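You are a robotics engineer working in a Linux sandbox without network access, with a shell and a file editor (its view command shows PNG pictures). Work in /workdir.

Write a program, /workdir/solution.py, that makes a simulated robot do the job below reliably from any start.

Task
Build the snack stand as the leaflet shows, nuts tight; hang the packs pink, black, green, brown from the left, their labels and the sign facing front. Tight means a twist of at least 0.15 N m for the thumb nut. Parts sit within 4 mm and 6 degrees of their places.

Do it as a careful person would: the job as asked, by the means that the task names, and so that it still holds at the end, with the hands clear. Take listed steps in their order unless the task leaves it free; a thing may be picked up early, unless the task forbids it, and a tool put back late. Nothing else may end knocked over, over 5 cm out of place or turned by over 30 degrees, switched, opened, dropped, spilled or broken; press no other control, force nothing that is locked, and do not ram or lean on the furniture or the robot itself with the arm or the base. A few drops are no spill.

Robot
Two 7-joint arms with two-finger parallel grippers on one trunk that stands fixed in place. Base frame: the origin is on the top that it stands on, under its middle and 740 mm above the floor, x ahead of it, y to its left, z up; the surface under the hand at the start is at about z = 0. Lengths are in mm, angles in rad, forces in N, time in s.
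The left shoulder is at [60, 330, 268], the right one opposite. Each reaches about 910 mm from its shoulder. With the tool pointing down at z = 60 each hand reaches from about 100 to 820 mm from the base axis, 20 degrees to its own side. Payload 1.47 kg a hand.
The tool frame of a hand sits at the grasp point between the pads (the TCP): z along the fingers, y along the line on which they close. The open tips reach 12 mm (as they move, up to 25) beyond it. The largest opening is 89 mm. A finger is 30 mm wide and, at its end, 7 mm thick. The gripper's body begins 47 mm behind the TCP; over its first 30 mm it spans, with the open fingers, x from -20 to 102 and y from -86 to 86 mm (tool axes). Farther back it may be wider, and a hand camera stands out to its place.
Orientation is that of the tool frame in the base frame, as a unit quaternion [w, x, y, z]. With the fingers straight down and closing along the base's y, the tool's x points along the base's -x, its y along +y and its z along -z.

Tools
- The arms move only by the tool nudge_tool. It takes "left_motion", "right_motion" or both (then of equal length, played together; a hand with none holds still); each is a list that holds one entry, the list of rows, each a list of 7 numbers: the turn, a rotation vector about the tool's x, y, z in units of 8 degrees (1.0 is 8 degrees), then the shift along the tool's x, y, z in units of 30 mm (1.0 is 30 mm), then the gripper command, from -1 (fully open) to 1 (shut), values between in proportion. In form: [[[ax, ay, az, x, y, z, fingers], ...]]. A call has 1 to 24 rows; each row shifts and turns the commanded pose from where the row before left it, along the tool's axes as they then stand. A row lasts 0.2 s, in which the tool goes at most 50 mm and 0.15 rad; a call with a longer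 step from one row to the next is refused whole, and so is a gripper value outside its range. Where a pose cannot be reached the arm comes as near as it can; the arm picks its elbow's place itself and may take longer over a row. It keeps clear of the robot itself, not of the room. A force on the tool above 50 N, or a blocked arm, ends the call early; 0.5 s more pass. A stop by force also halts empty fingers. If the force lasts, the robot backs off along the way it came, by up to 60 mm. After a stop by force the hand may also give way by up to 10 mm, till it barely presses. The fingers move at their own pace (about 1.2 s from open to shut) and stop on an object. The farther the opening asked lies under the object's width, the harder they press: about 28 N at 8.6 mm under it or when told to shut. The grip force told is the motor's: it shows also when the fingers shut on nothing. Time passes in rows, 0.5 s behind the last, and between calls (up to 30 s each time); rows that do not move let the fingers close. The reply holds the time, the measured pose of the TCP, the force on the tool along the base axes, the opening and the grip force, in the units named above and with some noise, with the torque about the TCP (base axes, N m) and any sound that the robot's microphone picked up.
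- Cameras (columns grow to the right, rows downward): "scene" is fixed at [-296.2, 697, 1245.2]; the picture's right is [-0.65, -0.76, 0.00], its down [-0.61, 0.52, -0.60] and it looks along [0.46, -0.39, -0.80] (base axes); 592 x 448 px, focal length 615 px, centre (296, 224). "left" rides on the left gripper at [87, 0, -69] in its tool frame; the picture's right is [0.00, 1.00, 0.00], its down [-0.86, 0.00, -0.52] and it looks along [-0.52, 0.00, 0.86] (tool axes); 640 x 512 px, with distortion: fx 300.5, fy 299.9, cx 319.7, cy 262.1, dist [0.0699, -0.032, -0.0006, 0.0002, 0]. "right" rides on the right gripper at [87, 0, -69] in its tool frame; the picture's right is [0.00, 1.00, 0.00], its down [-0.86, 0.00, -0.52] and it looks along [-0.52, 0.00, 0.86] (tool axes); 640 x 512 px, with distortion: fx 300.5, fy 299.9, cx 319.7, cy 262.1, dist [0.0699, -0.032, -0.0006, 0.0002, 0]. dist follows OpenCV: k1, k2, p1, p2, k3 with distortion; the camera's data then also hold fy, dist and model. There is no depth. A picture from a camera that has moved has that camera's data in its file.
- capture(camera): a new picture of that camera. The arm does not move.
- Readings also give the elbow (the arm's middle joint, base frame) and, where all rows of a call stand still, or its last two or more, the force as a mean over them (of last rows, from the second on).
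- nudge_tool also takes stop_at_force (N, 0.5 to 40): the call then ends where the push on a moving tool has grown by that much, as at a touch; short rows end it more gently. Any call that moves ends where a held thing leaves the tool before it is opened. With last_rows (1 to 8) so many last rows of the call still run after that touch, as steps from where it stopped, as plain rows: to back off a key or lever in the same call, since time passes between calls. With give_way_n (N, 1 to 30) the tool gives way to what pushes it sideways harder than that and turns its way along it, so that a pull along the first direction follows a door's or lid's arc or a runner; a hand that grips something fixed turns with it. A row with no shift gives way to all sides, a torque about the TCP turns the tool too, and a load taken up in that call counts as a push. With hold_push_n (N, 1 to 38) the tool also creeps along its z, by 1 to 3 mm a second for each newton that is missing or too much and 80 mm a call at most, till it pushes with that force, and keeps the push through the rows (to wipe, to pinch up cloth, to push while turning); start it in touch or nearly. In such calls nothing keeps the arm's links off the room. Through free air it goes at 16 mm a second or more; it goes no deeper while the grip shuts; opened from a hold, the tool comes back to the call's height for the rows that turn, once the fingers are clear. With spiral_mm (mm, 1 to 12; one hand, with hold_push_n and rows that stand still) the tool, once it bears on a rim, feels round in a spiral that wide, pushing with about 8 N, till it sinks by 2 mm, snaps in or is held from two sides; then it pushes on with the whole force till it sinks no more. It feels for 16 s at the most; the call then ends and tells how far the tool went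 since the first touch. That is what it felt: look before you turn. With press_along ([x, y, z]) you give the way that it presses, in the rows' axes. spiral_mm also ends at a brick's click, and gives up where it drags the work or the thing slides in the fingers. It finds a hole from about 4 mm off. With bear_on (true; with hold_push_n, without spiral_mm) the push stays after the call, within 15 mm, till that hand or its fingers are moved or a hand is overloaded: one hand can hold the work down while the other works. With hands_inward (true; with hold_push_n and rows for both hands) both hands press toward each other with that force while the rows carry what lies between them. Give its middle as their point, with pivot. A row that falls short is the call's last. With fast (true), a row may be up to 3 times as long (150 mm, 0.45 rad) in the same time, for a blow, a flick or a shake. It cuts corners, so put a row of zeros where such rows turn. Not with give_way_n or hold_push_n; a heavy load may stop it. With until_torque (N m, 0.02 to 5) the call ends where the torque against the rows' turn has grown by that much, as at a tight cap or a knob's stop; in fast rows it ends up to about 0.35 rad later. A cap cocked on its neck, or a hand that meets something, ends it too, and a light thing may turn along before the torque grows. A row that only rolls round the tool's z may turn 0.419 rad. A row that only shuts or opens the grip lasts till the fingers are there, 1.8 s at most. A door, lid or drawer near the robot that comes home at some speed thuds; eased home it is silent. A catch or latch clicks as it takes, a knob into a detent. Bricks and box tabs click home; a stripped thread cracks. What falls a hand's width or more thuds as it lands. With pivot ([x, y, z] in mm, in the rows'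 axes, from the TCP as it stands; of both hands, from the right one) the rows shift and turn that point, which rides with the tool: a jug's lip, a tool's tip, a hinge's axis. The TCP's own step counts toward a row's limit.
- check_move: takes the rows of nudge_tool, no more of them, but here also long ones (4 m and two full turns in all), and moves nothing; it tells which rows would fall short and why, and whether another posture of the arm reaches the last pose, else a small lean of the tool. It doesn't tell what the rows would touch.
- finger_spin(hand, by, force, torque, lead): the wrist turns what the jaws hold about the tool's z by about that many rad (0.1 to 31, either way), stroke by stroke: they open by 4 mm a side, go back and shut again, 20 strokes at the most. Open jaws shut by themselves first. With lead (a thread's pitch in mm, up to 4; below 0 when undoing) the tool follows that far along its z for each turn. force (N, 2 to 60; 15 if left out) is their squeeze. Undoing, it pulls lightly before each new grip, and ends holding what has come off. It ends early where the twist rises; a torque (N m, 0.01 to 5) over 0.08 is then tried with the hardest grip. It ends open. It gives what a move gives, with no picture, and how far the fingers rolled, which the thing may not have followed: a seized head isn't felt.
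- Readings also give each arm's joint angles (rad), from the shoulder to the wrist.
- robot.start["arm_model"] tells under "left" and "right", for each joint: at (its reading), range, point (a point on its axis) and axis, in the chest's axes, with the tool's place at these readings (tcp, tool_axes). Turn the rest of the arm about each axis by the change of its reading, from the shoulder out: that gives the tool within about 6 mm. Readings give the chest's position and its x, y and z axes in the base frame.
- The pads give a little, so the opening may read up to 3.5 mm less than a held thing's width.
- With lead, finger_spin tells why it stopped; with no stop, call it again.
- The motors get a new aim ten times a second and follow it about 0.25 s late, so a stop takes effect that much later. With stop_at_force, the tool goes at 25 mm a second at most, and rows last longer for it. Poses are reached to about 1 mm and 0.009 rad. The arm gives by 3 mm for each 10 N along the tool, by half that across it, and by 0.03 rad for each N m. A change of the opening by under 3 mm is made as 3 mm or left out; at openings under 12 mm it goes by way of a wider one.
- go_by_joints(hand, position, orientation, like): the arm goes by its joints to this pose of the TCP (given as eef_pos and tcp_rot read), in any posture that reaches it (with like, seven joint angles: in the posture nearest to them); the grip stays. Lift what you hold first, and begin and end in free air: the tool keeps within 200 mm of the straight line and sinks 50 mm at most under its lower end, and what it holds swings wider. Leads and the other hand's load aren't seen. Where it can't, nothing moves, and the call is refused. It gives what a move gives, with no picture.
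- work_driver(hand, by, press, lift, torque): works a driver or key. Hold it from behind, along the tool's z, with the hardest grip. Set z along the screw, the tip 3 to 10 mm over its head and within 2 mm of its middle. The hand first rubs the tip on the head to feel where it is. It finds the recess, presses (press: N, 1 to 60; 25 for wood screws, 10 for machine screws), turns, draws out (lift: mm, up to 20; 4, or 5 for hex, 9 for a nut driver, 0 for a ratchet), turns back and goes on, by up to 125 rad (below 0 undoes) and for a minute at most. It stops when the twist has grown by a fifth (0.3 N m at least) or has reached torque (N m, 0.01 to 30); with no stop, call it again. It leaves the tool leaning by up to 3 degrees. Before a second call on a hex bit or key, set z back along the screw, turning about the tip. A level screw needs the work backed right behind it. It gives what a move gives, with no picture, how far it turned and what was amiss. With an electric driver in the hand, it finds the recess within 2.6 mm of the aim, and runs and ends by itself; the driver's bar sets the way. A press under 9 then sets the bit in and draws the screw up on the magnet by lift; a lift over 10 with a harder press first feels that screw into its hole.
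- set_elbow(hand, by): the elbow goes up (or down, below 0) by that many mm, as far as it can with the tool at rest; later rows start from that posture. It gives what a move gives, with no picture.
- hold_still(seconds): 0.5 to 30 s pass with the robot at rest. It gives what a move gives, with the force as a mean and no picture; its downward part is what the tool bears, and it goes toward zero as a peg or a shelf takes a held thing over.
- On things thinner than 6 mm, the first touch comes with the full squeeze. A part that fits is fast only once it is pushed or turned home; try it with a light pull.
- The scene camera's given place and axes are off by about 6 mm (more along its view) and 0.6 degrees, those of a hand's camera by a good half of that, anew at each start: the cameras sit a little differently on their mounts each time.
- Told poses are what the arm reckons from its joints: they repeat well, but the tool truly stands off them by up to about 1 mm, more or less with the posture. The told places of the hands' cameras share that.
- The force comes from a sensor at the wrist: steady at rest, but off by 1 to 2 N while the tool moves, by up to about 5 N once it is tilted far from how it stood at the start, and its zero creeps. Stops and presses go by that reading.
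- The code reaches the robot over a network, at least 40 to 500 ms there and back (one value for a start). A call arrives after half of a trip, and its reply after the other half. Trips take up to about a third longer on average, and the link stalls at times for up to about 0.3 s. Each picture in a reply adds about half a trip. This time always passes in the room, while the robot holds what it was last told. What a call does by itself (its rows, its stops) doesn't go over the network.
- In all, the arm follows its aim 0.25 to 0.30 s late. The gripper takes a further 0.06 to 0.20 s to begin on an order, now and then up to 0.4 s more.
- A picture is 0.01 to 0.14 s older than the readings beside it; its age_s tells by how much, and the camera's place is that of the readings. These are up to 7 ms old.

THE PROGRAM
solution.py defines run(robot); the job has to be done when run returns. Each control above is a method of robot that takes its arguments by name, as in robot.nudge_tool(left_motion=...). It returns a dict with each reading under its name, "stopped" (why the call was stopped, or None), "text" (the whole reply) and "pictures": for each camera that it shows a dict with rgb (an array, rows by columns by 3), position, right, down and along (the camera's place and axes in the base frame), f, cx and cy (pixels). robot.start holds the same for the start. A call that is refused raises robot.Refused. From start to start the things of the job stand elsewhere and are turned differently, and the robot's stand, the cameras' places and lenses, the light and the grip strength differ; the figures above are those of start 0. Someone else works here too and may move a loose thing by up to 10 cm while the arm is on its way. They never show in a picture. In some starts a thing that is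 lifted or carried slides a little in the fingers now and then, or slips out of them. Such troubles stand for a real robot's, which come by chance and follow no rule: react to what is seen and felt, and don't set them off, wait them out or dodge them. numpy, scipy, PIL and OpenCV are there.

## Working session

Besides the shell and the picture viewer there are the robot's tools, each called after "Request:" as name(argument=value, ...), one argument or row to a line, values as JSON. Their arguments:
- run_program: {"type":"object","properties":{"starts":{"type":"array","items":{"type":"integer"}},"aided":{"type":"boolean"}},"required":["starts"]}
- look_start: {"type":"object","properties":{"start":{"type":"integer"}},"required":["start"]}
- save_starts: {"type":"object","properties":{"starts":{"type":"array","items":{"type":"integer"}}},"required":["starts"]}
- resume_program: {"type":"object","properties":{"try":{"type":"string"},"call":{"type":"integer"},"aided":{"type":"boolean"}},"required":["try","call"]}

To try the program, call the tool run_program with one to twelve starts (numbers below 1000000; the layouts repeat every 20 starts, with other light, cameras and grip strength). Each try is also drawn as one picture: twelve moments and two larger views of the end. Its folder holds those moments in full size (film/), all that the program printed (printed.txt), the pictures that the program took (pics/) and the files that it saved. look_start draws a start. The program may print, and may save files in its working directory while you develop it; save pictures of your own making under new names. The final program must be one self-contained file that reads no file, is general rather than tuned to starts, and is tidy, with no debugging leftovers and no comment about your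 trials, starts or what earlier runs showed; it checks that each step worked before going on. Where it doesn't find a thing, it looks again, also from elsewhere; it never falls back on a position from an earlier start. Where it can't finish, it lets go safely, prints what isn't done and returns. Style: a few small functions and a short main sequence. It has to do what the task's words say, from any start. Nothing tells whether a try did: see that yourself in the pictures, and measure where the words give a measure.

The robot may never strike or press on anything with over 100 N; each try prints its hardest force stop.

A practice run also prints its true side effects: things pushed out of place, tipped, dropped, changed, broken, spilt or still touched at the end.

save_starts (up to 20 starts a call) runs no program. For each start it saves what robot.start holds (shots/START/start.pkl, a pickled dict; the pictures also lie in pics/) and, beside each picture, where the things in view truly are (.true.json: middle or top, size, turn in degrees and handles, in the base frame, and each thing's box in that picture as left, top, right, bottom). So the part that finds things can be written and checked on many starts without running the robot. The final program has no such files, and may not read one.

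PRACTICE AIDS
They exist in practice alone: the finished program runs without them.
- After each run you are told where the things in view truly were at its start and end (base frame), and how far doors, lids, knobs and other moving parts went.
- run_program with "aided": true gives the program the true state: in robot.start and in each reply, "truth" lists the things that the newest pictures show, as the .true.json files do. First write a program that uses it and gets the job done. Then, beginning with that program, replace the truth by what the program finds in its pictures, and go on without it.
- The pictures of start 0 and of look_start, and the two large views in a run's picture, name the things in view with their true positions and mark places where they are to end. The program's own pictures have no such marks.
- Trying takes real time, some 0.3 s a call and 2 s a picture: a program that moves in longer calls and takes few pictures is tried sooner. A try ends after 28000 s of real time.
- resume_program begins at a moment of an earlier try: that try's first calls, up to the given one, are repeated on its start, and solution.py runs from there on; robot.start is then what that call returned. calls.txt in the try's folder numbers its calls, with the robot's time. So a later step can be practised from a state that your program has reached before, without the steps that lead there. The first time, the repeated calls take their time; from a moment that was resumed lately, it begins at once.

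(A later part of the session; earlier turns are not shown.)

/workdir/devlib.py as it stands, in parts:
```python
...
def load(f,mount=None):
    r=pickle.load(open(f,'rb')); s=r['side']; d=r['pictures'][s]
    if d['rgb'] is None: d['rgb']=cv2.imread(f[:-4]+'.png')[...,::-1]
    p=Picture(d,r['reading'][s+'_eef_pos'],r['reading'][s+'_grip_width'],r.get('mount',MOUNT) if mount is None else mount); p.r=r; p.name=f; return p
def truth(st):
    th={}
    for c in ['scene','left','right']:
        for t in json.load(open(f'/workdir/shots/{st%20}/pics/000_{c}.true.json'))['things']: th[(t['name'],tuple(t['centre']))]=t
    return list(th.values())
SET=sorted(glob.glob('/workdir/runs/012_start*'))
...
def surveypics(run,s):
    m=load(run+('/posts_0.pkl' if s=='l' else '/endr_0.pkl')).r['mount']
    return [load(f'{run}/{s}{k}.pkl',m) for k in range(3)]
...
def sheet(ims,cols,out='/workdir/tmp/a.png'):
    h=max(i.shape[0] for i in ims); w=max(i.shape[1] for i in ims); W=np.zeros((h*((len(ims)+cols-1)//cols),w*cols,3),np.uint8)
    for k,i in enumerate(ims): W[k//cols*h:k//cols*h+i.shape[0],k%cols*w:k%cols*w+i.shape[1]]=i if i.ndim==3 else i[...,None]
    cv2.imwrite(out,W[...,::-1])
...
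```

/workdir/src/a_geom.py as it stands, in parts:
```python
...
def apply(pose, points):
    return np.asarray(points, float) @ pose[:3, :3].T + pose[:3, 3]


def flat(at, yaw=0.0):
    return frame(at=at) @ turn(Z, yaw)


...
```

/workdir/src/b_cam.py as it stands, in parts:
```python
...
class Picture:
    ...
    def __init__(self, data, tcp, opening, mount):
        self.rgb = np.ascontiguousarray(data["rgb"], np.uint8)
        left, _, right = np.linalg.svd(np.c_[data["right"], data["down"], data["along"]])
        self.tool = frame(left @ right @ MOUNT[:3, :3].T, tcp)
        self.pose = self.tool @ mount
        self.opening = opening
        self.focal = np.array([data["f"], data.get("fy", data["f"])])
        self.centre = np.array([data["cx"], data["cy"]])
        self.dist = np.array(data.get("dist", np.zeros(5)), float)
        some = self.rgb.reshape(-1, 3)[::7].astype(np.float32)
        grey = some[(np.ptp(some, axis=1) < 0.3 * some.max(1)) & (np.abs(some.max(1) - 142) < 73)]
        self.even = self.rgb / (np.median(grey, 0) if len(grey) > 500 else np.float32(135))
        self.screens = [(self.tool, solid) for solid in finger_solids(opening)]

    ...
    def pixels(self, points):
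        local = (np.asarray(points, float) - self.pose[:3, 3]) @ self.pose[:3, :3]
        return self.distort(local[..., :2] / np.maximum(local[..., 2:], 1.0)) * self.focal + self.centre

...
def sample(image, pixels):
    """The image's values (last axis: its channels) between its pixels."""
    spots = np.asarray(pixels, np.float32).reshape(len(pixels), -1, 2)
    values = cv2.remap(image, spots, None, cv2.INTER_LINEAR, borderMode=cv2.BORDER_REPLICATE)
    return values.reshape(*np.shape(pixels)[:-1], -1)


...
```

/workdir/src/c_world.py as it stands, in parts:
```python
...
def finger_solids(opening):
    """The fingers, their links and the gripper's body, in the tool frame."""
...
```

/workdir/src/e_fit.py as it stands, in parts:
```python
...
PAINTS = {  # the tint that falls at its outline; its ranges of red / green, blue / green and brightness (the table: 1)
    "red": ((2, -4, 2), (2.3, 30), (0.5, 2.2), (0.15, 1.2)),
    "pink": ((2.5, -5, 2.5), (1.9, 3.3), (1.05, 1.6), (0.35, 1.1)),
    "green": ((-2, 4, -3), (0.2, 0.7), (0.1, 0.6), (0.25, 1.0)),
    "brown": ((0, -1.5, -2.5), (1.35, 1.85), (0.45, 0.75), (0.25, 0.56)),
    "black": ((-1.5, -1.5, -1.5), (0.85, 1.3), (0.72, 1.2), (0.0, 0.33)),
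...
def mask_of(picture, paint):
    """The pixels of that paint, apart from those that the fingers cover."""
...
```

```bash
cd /workdir && cat src/d_arm.py src/e_fit.py src/f_parts.py
```

```text
# ---------------------------------------------------------------- moving the arms

class Failed(Exception):
    """A step did not work out."""


class Arm:
    """One arm with its gripper and its camera."""

    def __init__(self, robot, side, reading, room):
        self.robot, self.side, self.reading, self.room = robot, side, reading, room
        self.chain = Chain(reading["arm_model"][side], frame(np.array(reading["chest axes"]).T, reading["chest position"]))
        self.aim, self.asked = self.pose, self.width
        self.mount, self.load, self.other = MOUNT, np.zeros((0, 4)), None

    @property
    def pose(self):
        w, x, y, z = self.reading[self.side + "_tcp_rot"]
        return frame(Rotation.from_quat([x, y, z, w]).as_matrix(), self.reading[self.side + "_eef_pos"])

    @property
    def joints(self):
        return np.array(self.reading[self.side + "_joint angles"])

    @property
    def width(self):
        return self.reading[self.side + "_grip_width"]

    @property
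    def force(self):
        return np.array(self.reading[self.side + "_ft_force"])

    @property
    def torque(self):
        return np.array(self.reading[self.side + "_wrist_torque"])

    def call(self, control, **arguments):
        """Runs a control of the robot and tells why it stopped, if it did."""
        self.reading.update(getattr(self.robot, control)(**arguments))
        return self.reading["stopped"]

    def capture(self):
        data = self.robot.capture(camera=self.side)["pictures"][self.side]
        return Picture(data, self.pose[:3, 3], self.width, self.mount)

    def play(self, steps, **options):
        """Plays (pose, opening) steps as rows and tells why they stopped, if they did."""
        for first in range(0, len(steps), 24):
            rows = []
            for pose, opening in steps[first:first + 24]:
                change = untwist(inv(self.aim) @ pose)
                rows.append([*map(float, change[3:] / 8), *map(float, change[:3] / 30),
                             float(np.clip(1 - 2 * opening / 89, -1, 1))])
                self.aim, self.asked = pose, opening
            stopped = self.call("nudge_tool", **{self.side + "_motion": [rows]}, **options)
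            off = untwist(inv(self.aim) @ self.pose)
            if stopped or "hold_push_n" in options or "give_way_n" in options \
                    or norm(off[:3]) > 2.5 + 0.3 * norm(self.force) or norm(off[3:]) > 1.5 + 2 * norm(self.torque):
                self.aim = self.pose
            if stopped:
                return stopped
        return None

    def move(self, *poses, step=40.0, angle=7.0, **options):
        """Straight moves through the poses."""
        way = [self.aim]
        for pose in poses:
            way += between(way[-1], pose, step, angle)
        return self.play([(pose, self.asked) for pose in way[1:]], **options)

    def grip(self, opening):
        self.play([(self.aim, opening)])
        return self.width

    def gaps(self, joints, opening=None, ignore=()):
        """The clearance of each posture to the room, the other arm and the arm's own column."""
        balls = self.chain.balls(joints, np.vstack([hand_balls(opening or self.width), self.load]))
        other = self.other.chain.balls(self.other.joints[None], np.vstack([hand_balls(self.other.width)[-23:],
                                                                         self.other.load[::5]]))[0]
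        columns = [np.array([(*arm.chain.points[0][:2], z, radius) for z, radius in
                             ((-20, 66), (40, 48), (90, 48), (140, 48), (190, 50), (250, 56), (290, 56))])
                   for arm in (self, self.other)]
        gaps = self.room.clearance(balls, ignore).min(1)
        for mine, theirs in ((balls, np.vstack([other, columns[1]]) + (0, 0, 0, 15)), (balls[:, 8:], columns[0])):
            apart = cdist(mine[..., :3].reshape(-1, 3), theirs[:, :3]) - theirs[:, 3]
            gaps = np.minimum(gaps, (apart.min(1).reshape(len(joints), -1) - mine[..., 3]).min(1))
        return gaps

    def choices(self, pose, then=(), margin=3.0, ignore=()):
        """Postures for the pose, best first, from which the straight moves to the next poses work too."""
        start = joints = self.chain.postures(pose)
        if not len(start):
            return start
        good, slack = self.gaps(start) > margin, self.chain.slack(start)
        for before, after in zip((pose, *then), then):
            for point in between(before, after, 30.0):
                joints, reached = self.chain.solve(point, joints)
                slack, good = np.minimum(slack, self.chain.slack(joints)), good & reached
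            good &= self.room.clearance(self.chain.balls(joints, np.zeros((0, 4))), ignore).min(1) > margin
        cost = (np.abs(start[:, 2]) + 0.3 * np.abs(start[:, 4]) + 0.25 * np.abs(start - self.joints).sum(1)
                + 8 * np.maximum(0, 0.3 - slack))
        order = np.argsort(cost)
        return start[order[(good & (slack > 0.04))[order]]]

    def is_clear(self, start, end, margin, upright):
        """Whether the straight way in joint space is free, and keeps the tool's lean where that is asked."""
        way = np.linspace(start, end, int(np.abs(end - start).max() / 0.05) + 3)
        tools = self.chain.forward(way)[0]
        if upright and -tools[:, 2, 2].max() < np.cos(np.arccos(-tools[[0, -1], 2, 2].max()) + np.radians(20)):
            return False
        from_ends = np.minimum(norm(tools[:, :3, 3] - tools[0, :3, 3]), norm(tools[:, :3, 3] - tools[-1, :3, 3]))
        needed = np.minimum(margin, self.gaps(way[[0, -1]]).min() - 1.5 + 0.15 * from_ends)
        return all((self.gaps(way[k::4]) >= needed[k::4]).all() for k in (2, 0, 1, 3) if k < len(way))

    def raised(self, joints):
        """The posture and some like it with the hand higher."""
        pose, found = self.chain.forward(joints[None])[0][0], [joints]
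        for height in range(30, 331, 30):
            joints, reached = self.chain.solve(shift(z=height) @ pose, np.atleast_2d(joints))
            if not reached[0] or self.chain.slack(joints[0]) < 0.02:
                break
            found += [joints[0]] if height in (60, 150, 240, 330) else []
        return found

    def route(self, goal, margin, upright):
        """Postures that lead to the goal through free air, or None."""
        starts, ends = self.raised(self.joints), self.raised(goal)
        starts = [joints for k, joints in enumerate(starts) if k == 0 or self.is_clear(starts[0], joints, margin, upright)]
        ends = [joints for k, joints in enumerate(ends) if k == 0 or self.is_clear(joints, goal, margin, upright)]
        for i, j in sorted(itertools.product(range(len(starts)), range(len(ends))), key=sum):
            if self.is_clear(starts[i], ends[j], margin, upright):
                return [starts[i]] * (i > 0) + [ends[j]] * (j > 0) + [goal]
        dice = np.random.default_rng(0)
        for spread in np.linspace(0.1, 0.8, 80):
            start, end = starts[dice.integers(len(starts))], ends[dice.integers(len(ends))]
            via = (start + end) / 2 + dice.normal(0, spread, 7)
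            tool = self.chain.forward(via[None])[0][0]
            if self.chain.slack(via) > 0.1 and self.gaps(via[None])[0] > margin + 10 and (not upright or tool[2, 2] < -0.9) \
                    and self.is_clear(start, via, margin, upright) and self.is_clear(via, end, margin, upright):
                return [start, via, end, goal]
        return None

    def swing(self, goal, pose=None):
        """Goes to a posture by the joints, in legs short enough for the robot to accept them."""
        start = self.joints
        tools, span = self.chain.forward(np.linspace(start, goal, 9))[0], np.abs(goal - start).max()
        bulge = tools[:, :3, 3] - np.linspace(tools[0, :3, 3], tools[-1, :3, 3], 9)
        if pose is None and span < 0.03:
            return
        if norm(bulge).max() < 130 and tools[:, 2, 3].min() > tools[[0, -1], 2, 3].min() - 30:
            end = tools[-1] if pose is None else pose
            x, y, z, w = map(float, Rotation.from_matrix(end[:3, :3]).as_quat())
            try:
                stopped = self.call("go_by_joints", hand=self.side, position=end[:3, 3].tolist(),
                                    orientation=[w, x, y, z], like=goal.tolist())
            except self.robot.Refused:
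                if span < 0.25:
                    raise
            else:
                self.aim = self.pose if stopped else end
                if stopped:
                    raise Failed(f"the {self.side} arm was stopped on its way: {stopped}")
                return
        self.swing((start + goal) / 2)
        self.swing(goal, pose)

    def travel(self, pose, then=(), margin=15.0, upright=False, ignore=()):
        """Goes to the pose through free air, in a posture that suits the moves after it. Tells whether it could."""
        for goal in self.choices(pose, then, ignore=ignore)[:5]:
            legs = self.route(goal, margin, upright)
            if legs:
                try:
                    for leg in legs[:-1]:
                        self.swing(leg)
                    self.swing(goal, pose)
                    return True
                except self.robot.Refused:
                    continue
        return False


def viewing(target, distance, yaw, lean=0.0, above=15.0):
    """The tool pose whose camera sees the target clear of the fingers, along a ray that leans so far from the plumb."""
    pose = pointing((0, 0, 0), yaw, 31.1 - above - lean)
    ray = flat((0, 0, 0), yaw)[:3, :3] @ (np.sin(np.radians(lean)), 0, -np.cos(np.radians(lean)))
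    return frame(pose[:3, :3], np.asarray(target) - distance * ray - apply(pose, MOUNT[:3, 3]))


# ---------------------------------------------------------------- finding things in pictures

PAINTS = {  # the tint that falls at its outline; its ranges of red / green, blue / green and brightness (the table: 1)
    "red": ((2, -4, 2), (2.3, 30), (0.5, 2.2), (0.15, 1.2)),
    "pink": ((2.5, -5, 2.5), (1.9, 3.3), (1.05, 1.6), (0.35, 1.1)),
    "green": ((-2, 4, -3), (0.2, 0.7), (0.1, 0.6), (0.25, 1.0)),
    "brown": ((0, -1.5, -2.5), (1.35, 1.85), (0.45, 0.75), (0.25, 0.56)),
    "black": ((-1.5, -1.5, -1.5), (0.85, 1.3), (0.72, 1.2), (0.0, 0.33)),
    "dark": ((-1.5, -1.5, -1.5), (0.85, 1.25), (0.75, 1.2), (0.0, 0.6)),
    "teak": ((4, -1, -3), (1.33, 1.7), (0.52, 0.82), (0.5, 1.2)),
    "pine": ((3, 0, -3), (1.12, 1.32), (0.55, 0.85), (0.6, 1.8)),
    "orange": ((3, -1, -4), (1.45, 2.0), (0.1, 0.52), (0.45, 1.4)),
    "white": ((0, 0, 3), (0.9, 1.1), (0.88, 1.1), (1.28, 3.0)),
    "light": ((1, 1, 1),),
    "any": (None,),
}


def mask_of(picture, paint):
    """The pixels of that paint, apart from those that the fingers cover."""
    smooth = cv2.GaussianBlur(picture.even, (0, 0), 0.8) + 0.01
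    values = (smooth[..., 0] / smooth[..., 1], smooth[..., 2] / smooth[..., 1], smooth.mean(2))
    mask = np.all([(low < value) & (value < high) for value, (low, high) in zip(values, PAINTS[paint][1:])], 0).astype(np.uint8)
    for solid in finger_solids(picture.opening)[1:]:
        hull = cv2.convexHull(picture.pixels(apply(picture.tool, solid.corners)).round().astype(np.int32))
        cv2.fillConvexPoly(mask, hull, 0)
        cv2.polylines(mask, [hull], True, 0, 5)
    return mask


def blobs(pictures, paint, height, lengths):
    """Guesses at level poses, y along the length, for patches of the paint that are of such a length at that height."""
    found = []
    for picture in pictures:
        mask = cv2.morphologyEx(mask_of(picture, paint), cv2.MORPH_CLOSE, np.ones((3, 3)))
        for contour in cv2.findContours(mask, cv2.RETR_EXTERNAL, cv2.CHAIN_APPROX_NONE)[0]:
            if len(contour) > 15:
                (x, y), size, angle = cv2.minAreaRect(picture.at_height(contour[:, 0], height)[:, :2].astype(np.float32))
                if lengths[0] < max(size) < lengths[1] and 90 < x < 640 and abs(y) < 660:
                    found.append(flat((x, y, height), (angle + 90 * (size[0] > size[1]) + 90) % 180 - 90))
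    return found


def visible_outline(shape, pose, picture, spacing):
    """For each paint of the shape, the points of its outline (own frame) that show, and their normals in the picture."""
    eye = apply(inv(pose), picture.pose[:3, 3])
    spacing *= max(min(norm(solid.corners - eye).min() for solid in solids_of(shape)), 80) / picture.focal[0]
    for paint, solids in shape:
        parts = [solid.outline(eye, spacing) for solid in solids]
        points, outward = (np.vstack(column) for column in zip(*parts))
        beside = points + outward * norm(points - eye)[:, None] / picture.focal[0]
        world = apply(pose, beside)
        pixels = picture.pixels(apply(pose, points))
        shows = (unit(world - picture.pose[:3, 3]) @ picture.pose[:3, 2] > 0.58) & (np.abs(pixels - (320, 256)) < (312, 248)).all(1)
        for solid in solids_of(shape):
            shows &= solid.entry(eye, beside) > (1e6 if solid in solids else 1 - 2.5 / norm(points - eye))
        for place, solid in picture.screens:
            back = inv(place)
            shows &= solid.entry(apply(back, picture.pose[:3, 3]), apply(back, world)) > 1 - 1 / norm(points - eye)
        if shows.any():
            yield paint, points[shows], unit(picture.pixels(world[shows]) - pixels[shows])


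def solids_of(shape):
    return [solid for _, solids in shape for solid in solids]


def fit(shape, prior, pictures, slack, reaches=(6, 4, 2.5, 2), spacing=3.0):
    """The pose near the prior (slack: how far it may be off, mm and degrees) whose outline matches the pictures.

    Gives the pose and the share of the outline that is then found."""
    change, score = np.zeros(7), 0.0
    firmness = np.diag(1 / np.r_[slack, 0.3] ** 2)
    for reach in reaches:
        pose, slopes, gaps, weights = prior @ twist(change), [], [], []
        for picture in pictures:
            for paint, points, normals in visible_outline(shape, pose, picture, spacing):
                pixels = picture.pixels(apply(pose, points))
                offsets, steps = find_edges(picture.even, pixels, normals, reach, PAINTS[paint][0])
                moved = [picture.pixels(apply(prior @ twist(change + 0.05 * step), points)) for step in np.eye(7)[:6]]
                slopes.append(np.c_[((moved - pixels) * normals).sum(2).T / 0.05, np.ones(len(points))])
                gaps.append(offsets + slopes[-1][:, :6] @ change[:6])
                weights.append(np.clip((steps - 0.15) / 0.6, 0, 1))
        if sum(map(len, gaps)) < 8:
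            return prior, 0.0
        slopes, gaps, weights = np.vstack(slopes), np.concatenate(gaps), np.concatenate(weights)
        for scale in np.array([1, 0.6, 0.4, 0.3, 0.3]) * reach:
            trust = weights / (1 + ((gaps - slopes @ change) / scale) ** 2) ** 2
            change = np.linalg.solve((slopes.T * trust) @ slopes + firmness, slopes.T @ (trust * gaps))
        score = (weights * np.exp(-0.5 * (gaps - slopes @ change) ** 2)).sum() / (len(gaps) + 8)
    return prior @ twist(change), score


def best_fit(shape, guesses, pictures, slack, keep=3):
    """The best of the fits that begin at the guesses."""
    rough = sorted((fit(shape, guess, pictures, slack, (10, 6, 3), 6.0) for guess in guesses), key=lambda found: -found[1])
    return max([fit(shape, pose, pictures, slack, (4, 2.5, 2)) for pose, _ in rough[:keep]] + [(np.eye(4), 0.0)],
               key=lambda found: found[1])


def middle_of(pictures, paint, near, size):
    """Where the patch of the paint that is nearest to this point lies, as far as the pictures show it."""
    system, target = np.eye(3) * 0.01, np.asarray(near) * 0.01
    for picture in pictures:
        _, _, stats, middles = cv2.connectedComponentsWithStats(mask_of(picture, paint))
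        way = near - picture.pose[:3, 3]
        area = stats[:, 4] * (norm(way) / picture.focal[0] / size) ** 2
        rays = picture.rays(middles[(area > 0.25) & (area < 2.5)])
        if len(rays) and norm(np.cross(rays, way)).min() < 30:
            ray = rays[norm(np.cross(rays, way)).argmin()]
            system = system + np.eye(3) - np.outer(ray, ray)
            target = target + (np.eye(3) - np.outer(ray, ray)) @ picture.pose[:3, 3]
    return np.linalg.solve(system, target)


# ---------------------------------------------------------------- the parts (x to the back, y to the left, z up)

SOCKET = [("any", [disc(0, 0, 0, 13)]), ("dark", [disc(0, 0, 0.1, 8.1)])]
SOCKETS = [shift(22.5, y, 35.5) for y in (190, -190)]
BASE = [("teak", [box(-55, 55, -215, 215, 0, 20.5)]), ("dark", mirrored(disc(22.5, 190, 35.5, 8.1)))]
BOARD = [("pine", [box(-246, 21, -65, 65, 0, 4), box(-21, 21, -65, 65, 4, 36), box(-67, -61, -60, 60, 4, 30),
                   box(-142, -136, -60, 60, 4, 30)])]
POST = [("any", [rod((0, 0, 0), (0, 0, 172), 8), joined(rod((0, 0, 172), (0, 0, 190.5), 3), disc(0, 0, 193, 2.1))]),
        ("any", [disc(0, 0, 172.1, 8)])]
NOTCHES = [shift(0, y, 3.7) for y in (125.5, 42, -42, -125.5)]
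RAIL = [("white", [box(-2.9, 2.9, -170, 170, 0, 23), box(-2.9, 2.9, -32, 32, 0, 28)] + mirrored(
    box(-2.9, 2.9, 52, 115.5, 0, 28), box(-2.9, 2.9, 135.5, 170, 0, 28), box(-13.8, 13.8, 170, 205.8, 0, 8),
    box(15.4, 25.7, 148, 166, 0, 30), box(2.9, 15.4, 148, 166, 0, 4))), ("dark", mirrored(disc(0, 190, 8.1, 3.4)))]
SIGN = [("orange", [box(-2, 2, -161, 161, 0, 90)])]
NUT = [("dark", [rod((0, 0, 0), (0, 0, 12), 12.8)]), ("black", [disc(0, 0, 12.1, 3)])]
CHEEK = joined(box(3.7, 7.3, -8.3, 8.3, 3, 19.3), box(5.6, 7.3, -8.3, 8.3, 0, 19.3))
PRONG = [rod((-7.3, 0, 7.9), (-41, 0, 7.9), 1.4, 10), rod((-41, 0, 7.9), (-50, 0, 14.2), 1.4, 10)]
HOOK = [("red", [box(-7.3, 7.3, -8.3, 8.3, 19.3, 30.6)] + mirrored(CHEEK, flip=(-1, 1, 1))), ("any", PRONG)]
PACKS = {paint: [(paint, [box(-1.5, 1.5, -37.7, 37.7, -19, 11.6)]), ("any", [rod((-0.1, 0, 0), (0.1, 0, 0), 6.7)])]
         for paint in ("pink", "black", "green", "brown")}
```

```bash
cd /workdir && cat src/zdev.py devlib.py dry.py expbase.py exp.py solution.py v.py; ls runs/013_start14/pics; cat start0/pics/000_scene.json | head -50
```

```text
# development wrappers: logging + picture dumps
import pickle,builtins,time,os,traceback
np.set_printoptions(precision=2,suppress=True,linewidth=200)
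_log=open('log.txt','w')
def log(*a,**k): builtins.print(*a,**k,file=_log,flush=True)
_N=[0]
_call=Arm.call
def call(self,control,**kw):
    _N[0]+=1
    try: s=_call(self,control,**kw)
    except self.robot.Refused as e:
        _N[0]-=1; log('   REFUSED',control,np.round(kw.get('position',[]),0),np.round(kw.get('like',[]),2),str(e)[:300]); raise
    o={k:v for k,v in kw.items() if k not in('left_motion','right_motion','position','orientation','like','hand')}
    T=self.pose; n=len(kw.get(self.side+'_motion',[[]])[0]); r=self.reading
    extra=[l for l in r['text'].split('\n') if not l.startswith(('t:','left_','right_','chest','left joints','right joints','stopped'))]
    log(f"  #{_N[0]} {self.side[0]} {control[:5]}{n or ''} t{r['t']} p{T[:3,3].round(1)} y{yaw_of(T@DOWN):.1f} z{T[:3,2].round(3)[:2]} w{self.width}/{r[self.side+'_gripper_force']:.0f} F{self.force} M{self.torque}",(str(self.joints.round(1))+('' if np.abs(self.joints-kw['like']).max()<0.08 else ' UNLIKE '+str(np.round(kw['like'],1)))) if control[0]=='g' else '',o or '',(s or '')[:170],' | '.join(extra)[:300])
    return s
Arm.call=call
_cap=Arm.capture
def capture(self,name=None):
    _N[0]+=1
    r=self.robot.capture(camera=self.side); data=r['pictures'][self.side]
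    p=Picture(data,self.pose[:3,3],self.width,self.mount); p.truth=r.get('truth')
    r['side']=self.side; r['reading']={k:v for k,v in self.reading.items() if k not in('pictures','text','truth','arm_model')}; r['mount']=self.mount
    name=name or '%03d%s'%(_N[0],self.side[0]); p.name=name
    data['rgb']=cv2.imencode('.png',data['rgb'][...,::-1])[1].tobytes(); open(name+'.png','wb').write(data['rgb']); data['rgb']=None
    pickle.dump(r,open(name+'.pkl','wb')); log(f'  #{_N[0]} picture',name)
    return p
Arm.capture=capture
def arms(robot):
    reading=dict(robot.start)
    if 'arm_model' not in reading: reading['arm_model']=pickle.load(open('/workdir/shots/0/start.pkl','rb'))['arm_model']
    room=Room(); L,R=Arm(robot,'left',reading,room),Arm(robot,'right',reading,room); L.other,R.other=R,L
    room.put('walls',np.eye(4),[box(-200,900,-900,1200,-100,0),box(680,900,-900,1200,0,1200),box(430,900,-900,1200,730,1200),box(-65,60,-55,55,0,130),box(-60,40,-35,35,0,800),box(-80,160,-70,70,760,1100)])
    room.put('side wall',np.eye(4),[box(-500,900,-900,-520,0,1200)])
    return L,R,room
import pickle,glob,sys,json,os,time
for f in sorted(glob.glob('/workdir/src/[a-y]_*.py')): exec(compile(open(f).read(),f,'exec'))
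np.set_printoptions(precision=2,suppress=True,linewidth=170)
def load(f,mount=None):
    r=pickle.load(open(f,'rb')); s=r['side']; d=r['pictures'][s]
    if d['rgb'] is None: d['rgb']=cv2.imread(f[:-4]+'.png')[...,::-1]
    p=Picture(d,r['reading'][s+'_eef_pos'],r['reading'][s+'_grip_width'],r.get('mount',MOUNT) if mount is None else mount); p.r=r; p.name=f; return p
def truth(st):
    th={}
    for c in ['scene','left','right']:
        for t in json.load(open(f'/workdir/shots/{st%20}/pics/000_{c}.true.json'))['things']: th[(t['name'],tuple(t['centre']))]=t
    return list(th.values())
SET=sorted(glob.glob('/workdir/runs/012_start*'))
def rtruth(run,name): return sorted([t for t in json.load(open(run+'/truth.json')) if name in t['name']],key=lambda t:t['centre'][1])
def surveypics(run,s):
    m=load(run+('/posts_0.pkl' if s=='l' else '/endr_0.pkl')).r['mount']
    return [load(f'{run}/{s}{k}.pkl',m) for k in range(3)]
def crop(p,at,half,sc,dots=(),img=None):
    c=p.pixels(np.array(at,float)); h=np.broadcast_to(half,2); M=np.array([[-sc,0,sc*(c[0]+h[0])],[0,-sc,sc*(c[1]+h[1])]])
    im=cv2.warpAffine(p.rgb if img is None else img,M,(int(2*h[0]*sc),int(2*h[1]*sc)),flags=cv2.INTER_CUBIC)
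    for pts,col in dots:
        if len(pts):
            for u,v in p.pixels(pts)@M[:,:2].T+M[:,2]: cv2.circle(im,(int(u*4),int(v*4)),4,col,-1,cv2.LINE_AA,2)
    return im
def sheet(ims,cols,out='/workdir/tmp/a.png'):
    h=max(i.shape[0] for i in ims); w=max(i.shape[1] for i in ims); W=np.zeros((h*((len(ims)+cols-1)//cols),w*cols,3),np.uint8)
    for k,i in enumerate(ims): W[k//cols*h:k//cols*h+i.shape[0],k%cols*w:k%cols*w+i.shape[1]]=i if i.ndim==3 else i[...,None]
    cv2.imwrite(out,W[...,::-1])
def over(p,shape,pose,at,half,sc,spacing=2.5):
    return crop(p,apply(pose,at),half,sc,[(apply(pose,pts),(0,255,255) if k%2==0 else (0,255,0)) for k,(paint,pts,n) in enumerate(visible_outline(shape,pose,p,spacing))])
def tpose(t,z=0): return flat((*t['centre'][:2],z),t['yaw']+90)
def show(T): return f"{T[:3,3].round(1)} yaw {yaw_of(T):.1f} z{T[:3,2].round(3)[:2]}"
# kinematic dry run of solution.py: python3 dry.py starts...
import sys,os,pickle,json,runpy,time,builtins
exec(open('/workdir/devlib.py').read())
class Refused(Exception): pass
class Fake:
    Refused=Refused
    def __init__(s,st):
        s.st=st; s.start=pickle.load(open(f'/workdir/shots/{st%20}/start.pkl','rb')); s.start['truth']=truth(st); s.r={k:v for k,v in s.start.items()}; s.r['stopped']=None; s.r['text']=''
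        s.ch={h:Chain(s.start['arm_model'][h],frame(np.array(s.start['chest axes']).T,s.start['chest position'])) for h in('left','right')}
    def put(s,h,q):
        T=s.ch[h].forward(np.array(q)[None])[0][0]; x,y,z,w=Rotation.from_matrix(T[:3,:3]).as_quat()
        s.r.update({h+'_eef_pos':T[:3,3].tolist(),h+'_tcp_rot':[w,x,y,z],h+'_joint angles':list(q)}); s.r['t']+=1; return dict(s.r)
    def go_by_joints(s,hand,position,orientation,like): return s.put(hand,like)
    def nudge_tool(s,**k):
        for h in('left','right'):
            if h+'_motion' in k:
                q=np.array(s.r[h+'_joint angles'])[None]; T=s.ch[h].forward(q)[0][0]
                for r in k[h+'_motion'][0]:
                    T=T@twist(np.r_[np.array(r[3:6])*30,np.array(r[:3])*8]); q,ok=s.ch[h].solve(T,q); s.r[h+'_grip_width']=round((1-r[6])/2*89,1)
                s.put(h,q[0])
        return dict(s.r)
    def capture(s,camera): return {'pictures':{camera:dict(s.start['pictures'][camera])},'truth':s.start['truth']}
os.makedirs('/tmp/dry',exist_ok=True); os.chdir('/tmp/dry')
for st in map(int,sys.argv[1:]):
    t=time.time(); g=runpy.run_path('/workdir/solution.py'); g=g['run'].__globals__; g['calibrate']=lambda *a:MOUNT
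    print(st,end=' '); g['run'](Fake(st)); print([l.strip() for l in open('log.txt') if l.startswith('few')],round(time.time()-t,1))
def survey(L,R,room):
    room.put('all',np.eye(4),[box(130,560,-600,700,0,210),box(520,700,-100,700,0,270)])
    for a,views in((L,[((320,170),20),((330,280),130),((330,290),-90)]),(R,[((330,-60),0),((330,-280),-90),((350,-220),180)])):
        P=[]
        for k,(at,yaw) in enumerate(views):
            assert a.travel(viewing((*at,0),470,yaw)),(a.side,k); P.append(a.capture(f'{a.side[0]}{k}'))
            if k==0: a.grip(14); F=[P[0],a.capture(a.side[0]+'f')]; a.grip(89)
        a.mount=calibrate(F,P); log(untwist(inv(MOUNT)@a.mount))
        park(a)
    room.remove('all')
def park(a):
    s=1 if a.side=='left' else -1
    assert a.travel(pointing((170,330*s,490),-120*s)),'park'
def T_(th,name): return sorted([t for t in th if name in t['name']],key=lambda t:t['centre'][1])
exec(open('/workdir/expbase.py').read())
import json
def run(robot):
    L,R,room=arms(robot)
    seen={}
    cap=Arm.capture
    def capture(self,name=None):
        p=cap(self,name)
        for t in p.truth or []: seen[(t['name'],tuple(t['centre']))]=t
        return p
    Arm.capture=capture
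    survey(L,R,room)
    th=list(seen.values()); json.dump(th,open('truth.json','w'))
    for k,t in enumerate(th):
        s=np.array(t['size'])/2+3
        if t['name'] in('hook','thumb nut'): continue
        room.put(str(k),flat(t['centre'],t['yaw']),[box(-s[0],s[0],-s[1],s[1],-s[2],s[2])])
    room.put('low',np.eye(4),[box(100,560,-600,700,0,62),box(540,700,-100,700,0,270)])
    def look(a,at,dist,yaws,n,lean,name):
        got=[]
        for yaw in yaws:
            if len(got)<n and all(abs(wrap(yaw-y))>=80 for y in got) and a.travel(viewing(at,dist,yaw,lean)):
                a.capture(f'{name}_{len(got)}'); got.append(yaw)
        if len(got)<n: log('few views',name,got)
    posts=T_(th,'post'); mid=np.mean([t['centre'] for t in posts],0)+(0,0,80)
    look(L,mid,200,(0,-90,90,45,-45),2,25,'posts')
    for k,t in enumerate(T_(th,'hook')): look(L,t['centre'],230,(-90,90,0,180,-135,135,-45,45),2,25,f'hook{k}')
    for k,t in enumerate(T_(th,'nut')): look(L,t['centre'],230,(-135,135,180,-90,90,0),2,35,f'nut{k}')
    b=T_(th,'stand base')[0]; r=T_(th,'notched')[0]
    look(L,(np.array(b['centre'])+r['centre'])/2+(0,170,0),270,(-90,0,-45),1,10,'endl')
    park(L)
    packs=np.mean([t['centre'] for t in T_(th,'pack')],0)+(0,0,55)
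    room.put('side wall',np.eye(4),[box(-500,900,-900,min(-520,packs[1]-200),0,1200)])
    look(R,(np.array(b['centre'])+r['centre'])/2+(0,-170,0),290,(90,0,45),1,10,'endr')
    look(R,packs,260,(180,150,-150),1,45,'packsa'); look(R,packs,260,(0,30,-30,60),1,40,'packsb'); look(R,packs,260,(90,-90),1,20,'packsc')
import glob
for f in sorted(glob.glob('/workdir/src/[a-y]_*.py'))+['/workdir/src/zdev.py','/workdir/exp.py']: exec(compile(open(f).read(),f,'exec'))
_run=run
def run(robot):
    try: _run(robot)
    except Exception as e:
        log(traceback.format_exc()); builtins.print('CRASH',repr(e)[:200])
import sys
from PIL import Image
# usage: v.py out scale cols file[:x0,y0,x1,y1] ...   (hand pictures are turned upright unless name ends with !)
out,sc,cols=sys.argv[1],float(sys.argv[2]),int(sys.argv[3])
ims=[]
for a in sys.argv[4:]:
    rot=not a.endswith('!'); a=a.rstrip('!')
    f,*c=a.split(':'); im=Image.open(f).convert('RGB')
    if rot: im=im.rotate(180)
    if c: im=im.crop(tuple(map(int,c[0].split(','))))
    ims.append(im.resize((int(im.width*sc),int(im.height*sc)),Image.LANCZOS))
w=max(i.width for i in ims);h=max(i.height for i in ims)
W=Image.new('RGB',(w*min(cols,len(ims)),h*((len(ims)+cols-1)//cols)))
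for k,i in enumerate(ims): W.paste(i,((k%cols)*w,(k//cols)*h))
W.save(out)
000_left.json
000_left.png
000_right.json
000_right.png
000_scene.json
000_scene.png
{"position": [-296.2, 697.0, 1245.2], "right": [-0.65, -0.76, 0.0], "down": [-0.6067, 0.5188, -0.6023], "along": [0.4577, -0.3915, -0.7983], "f": 615.4, "cx": 296.0, "cy": 224.0, "age_s": 0.081}
```

View /workdir/runs/013_start14/pics/000_scene.png

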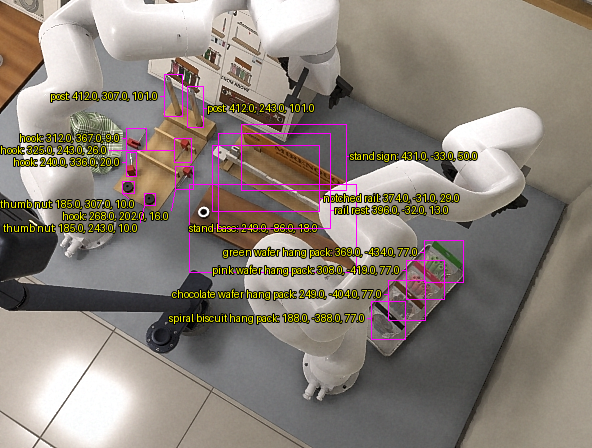

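View /workdir/start0/pics/000_scene.png

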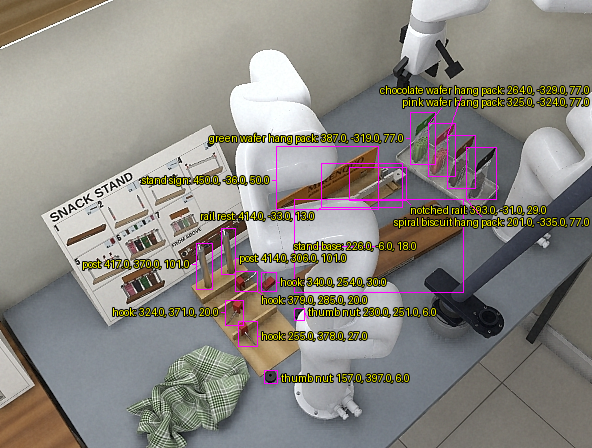

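```bash
cd /workdir && python3 v.py tmp/a.png 0.62 3 runs/012_start102/l0.png runs/012_start102/l1.png runs/012_start102/l2.png runs/012_start102/r0.png runs/012_start102/r1.png runs/012_start102/r2.png runs/012_start103/l0.png runs/012_start103/l1.png runs/012_start103/l2.png; python3 -c "
import json
for t in json.load(open('runs/012_start102/truth.json')): print(t['name'],t['centre'],t['size'],t['yaw'],{k:v for k,v in t.items() if k not in('name','centre','size','yaw','box')})"
```

```text
stand base [281.0, -133.0, 18.0] [430.0, 110.0, 36.0] -88.0 {'tilt': 0, 'foot_top_z': [0.0, 36.0]}
post [462.0, 207.0, 101.0] [16.0, 16.0, 193.0] -90.0 {'tilt': 0, 'foot_top_z': [4.0, 197.0]}
post [462.0, 143.0, 101.0] [16.0, 16.0, 193.0] -90.0 {'tilt': 0, 'foot_top_z': [4.0, 197.0]}
notched rail [414.0, -183.0, 29.0] [412.0, 40.0, 30.0] -95.0 {'tilt': 0, 'foot_top_z': [14.0, 44.0]}
stand sign [472.0, -188.0, 50.0] [322.0, 4.0, 90.0] -95.0 {'tilt': 2, 'foot_top_z': [5.0, 95.0]}
hook [415.0, 250.0, 16.0] [17.0, 60.0, 31.0] -86.0 {'tilt': 0, 'foot_top_z': [0.0, 31.0]}
pink wafer hang pack [350.0, -496.0, 77.0] [76.0, 33.0, 145.0] -88.0 {'tilt': 0, 'foot_top_z': [4.0, 149.0]}
hook [300.0, 143.0, 26.0] [17.0, 60.0, 31.0] -90.0 {'tilt': 0, 'foot_top_z': [11.0, 42.0]}
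spiral biscuit hang pack [226.0, -500.0, 77.0] [76.0, 33.0, 145.0] -88.0 {'tilt': 0, 'foot_top_z': [4.0, 149.0]}
hook [375.0, 142.0, 26.0] [17.0, 60.0, 31.0] -89.0 {'tilt': 1, 'foot_top_z': [10.0, 42.0]}
green wafer hang pack [412.0, -494.0, 77.0] [76.0, 35.0, 145.0] -88.0 {'tilt': 0, 'foot_top_z': [4.0, 149.0]}
hook [502.0, 127.0, 16.0] [17.0, 60.0, 31.0] 158.0 {'tilt': 0, 'foot_top_z': [0.0, 31.0]}
chocolate wafer hang pack [289.0, -498.0, 77.0] [76.0, 33.0, 145.0] -88.0 {'tilt': 0, 'foot_top_z': [4.0, 149.0]}
thumb nut [294.0, 180.0, 10.0] [26.0, 26.0, 12.0] -90.0 {'tilt': 0, 'foot_top_z': [4.0, 16.0]}
thumb nut [235.0, 143.0, 10.0] [26.0, 26.0, 12.0] -90.0 {'tilt': 0, 'foot_top_z': [4.0, 16.0]}
pouch tray [319.0, -497.0, 9.0] [110.0, 270.0, 18.0] -88.0 {'tilt': 0, 'foot_top_z': [0.0, 18.0]}
rail rest [436.0, -185.0, 13.0] [360.0, 115.0, 25.0] -95.0 {'tilt': 0, 'foot_top_z': [0.0, 25.0]}
```

View /workdir/tmp/a.png

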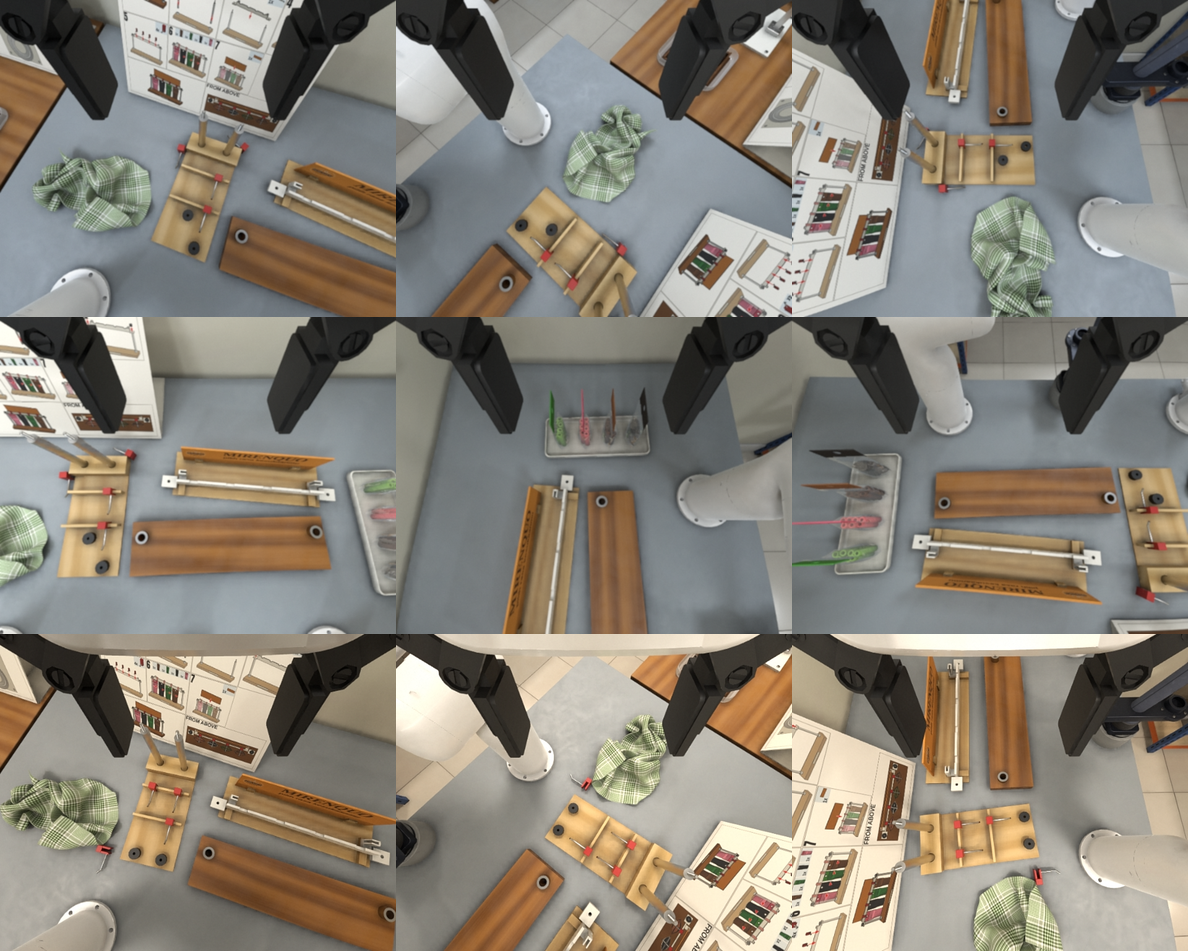

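```bash
cd /workdir && python3 - <<'E'
s=open('src/e_fit.py').read()
a=s.index('def mask_of'); b=s.index('def visible_outline')
new='''def mask_of(picture, paint):
    """Two layers: the pixels of that paint, and those that the fingers leave free."""
    if paint not in picture.masks:
        smooth = cv2.GaussianBlur(picture.even, (0, 0), 0.8) + 0.01
        values = (smooth[..., 0] / smooth[..., 1], smooth[..., 2] / smooth[..., 1], smooth.mean(2))
        mask = np.all([(low < value) & (value < high) for value, (low, high) in zip(values, PAINTS[paint][1:])], 0)
        free = cv2.copyMakeBorder(np.ones(np.subtract(mask.shape, 2), np.uint8), 1, 1, 1, 1, cv2.BORDER_CONSTANT)
        for solid in finger_solids(picture.opening)[1:]:
            hull = cv2.convexHull(picture.pixels(apply(picture.tool, solid.corners)).round().astype(np.int32))
            cv2.fillConvexPoly(free, hull, 0)
            cv2.polylines(free, [hull], True, 0, 5)
        picture.masks[paint] = np.dstack([mask * free, free]).astype(np.float32)
    return picture.masks[paint]


TABLE = np.dstack(np.meshgrid(np.arange(60.0, 680, 2), np.arange(-700.0, 700, 2), indexing="ij"))


def plan_of(pictures, paint, height):
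    """A map of the table: where most of the pictures that show it have that paint at that height."""
    points = np.dstack([TABLE, np.full(TABLE.shape[:2], height)])
    votes = sum(sample(mask_of(picture, paint), picture.pixels(points)) for picture in pictures)
    return (votes[..., 0] > 0.52 * np.maximum(votes[..., 1], 1.5)).astype(np.uint8)


def blobs(pictures, paint, height, lengths, bridge=3):
    """Level poses, y along the length, for the patches of the paint that are of such a length at that height."""
    plan = cv2.morphologyEx(plan_of(pictures, paint, height), cv2.MORPH_CLOSE, np.ones((bridge, bridge)))
    found = []
    for contour in sorted(cv2.findContours(plan, cv2.RETR_EXTERNAL, cv2.CHAIN_APPROX_NONE)[0], key=len, reverse=True):
        (x, y), size, angle = cv2.minAreaRect(TABLE[contour[:, 0, 1], contour[:, 0, 0]].astype(np.float32))
        if lengths[0] < max(size) < lengths[1]:
            found.append(flat((x, y, height), (angle + 90 * (size[0] > size[1]) + 90) % 180 - 90))
    return found


'''
s=s[:a]+new+s[b:]
s=s[:s.index('def middle_of')].rstrip()+'\n'
open('src/e_fit.py','w').write(s)
s=open('src/b_cam.py').read()
s=s.replace("        self.screens = [(self.tool, solid) for solid in finger_solids(opening)]","        self.masks, self.screens = {}, [(self.tool, solid) for solid in finger_solids(opening)]")
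open('src/b_cam.py','w').write(s)
E
cat > tmp/t1.py <<'E'
exec(open('/workdir/devlib.py').read())
ims=[]
for run in SET:
    P=surveypics(run,'l')+surveypics(run,'r')
    t=time.time()
    im=np.zeros(TABLE.shape[:2]+(3,),np.uint8)
    for paint,h,col in [('white',30,(200,200,200)),('teak',20,(130,80,30)),('pine',4,(150,150,70)),('orange',85,(255,140,0)),('green',142,(0,255,0)),('pink',142,(255,100,200)),('brown',142,(0,255,255)),('black',142,(90,90,255)),('dark',12,(0,0,160)),('red',12,(255,0,0)),('red',30,(255,0,0))]:
        im[plan_of(P,paint,h)>0]=col
    print(time.time()-t)
    ims.append(im[::-1,::-1].copy())
sheet(ims,2)
E
python3 tmp/t1.py
```

```text
1.867337703704834
1.5705416202545166
1.647787094116211
1.712057113647461
1.642082691192627
1.790055751800537
1.6408896446228027
1.728806495666504
```

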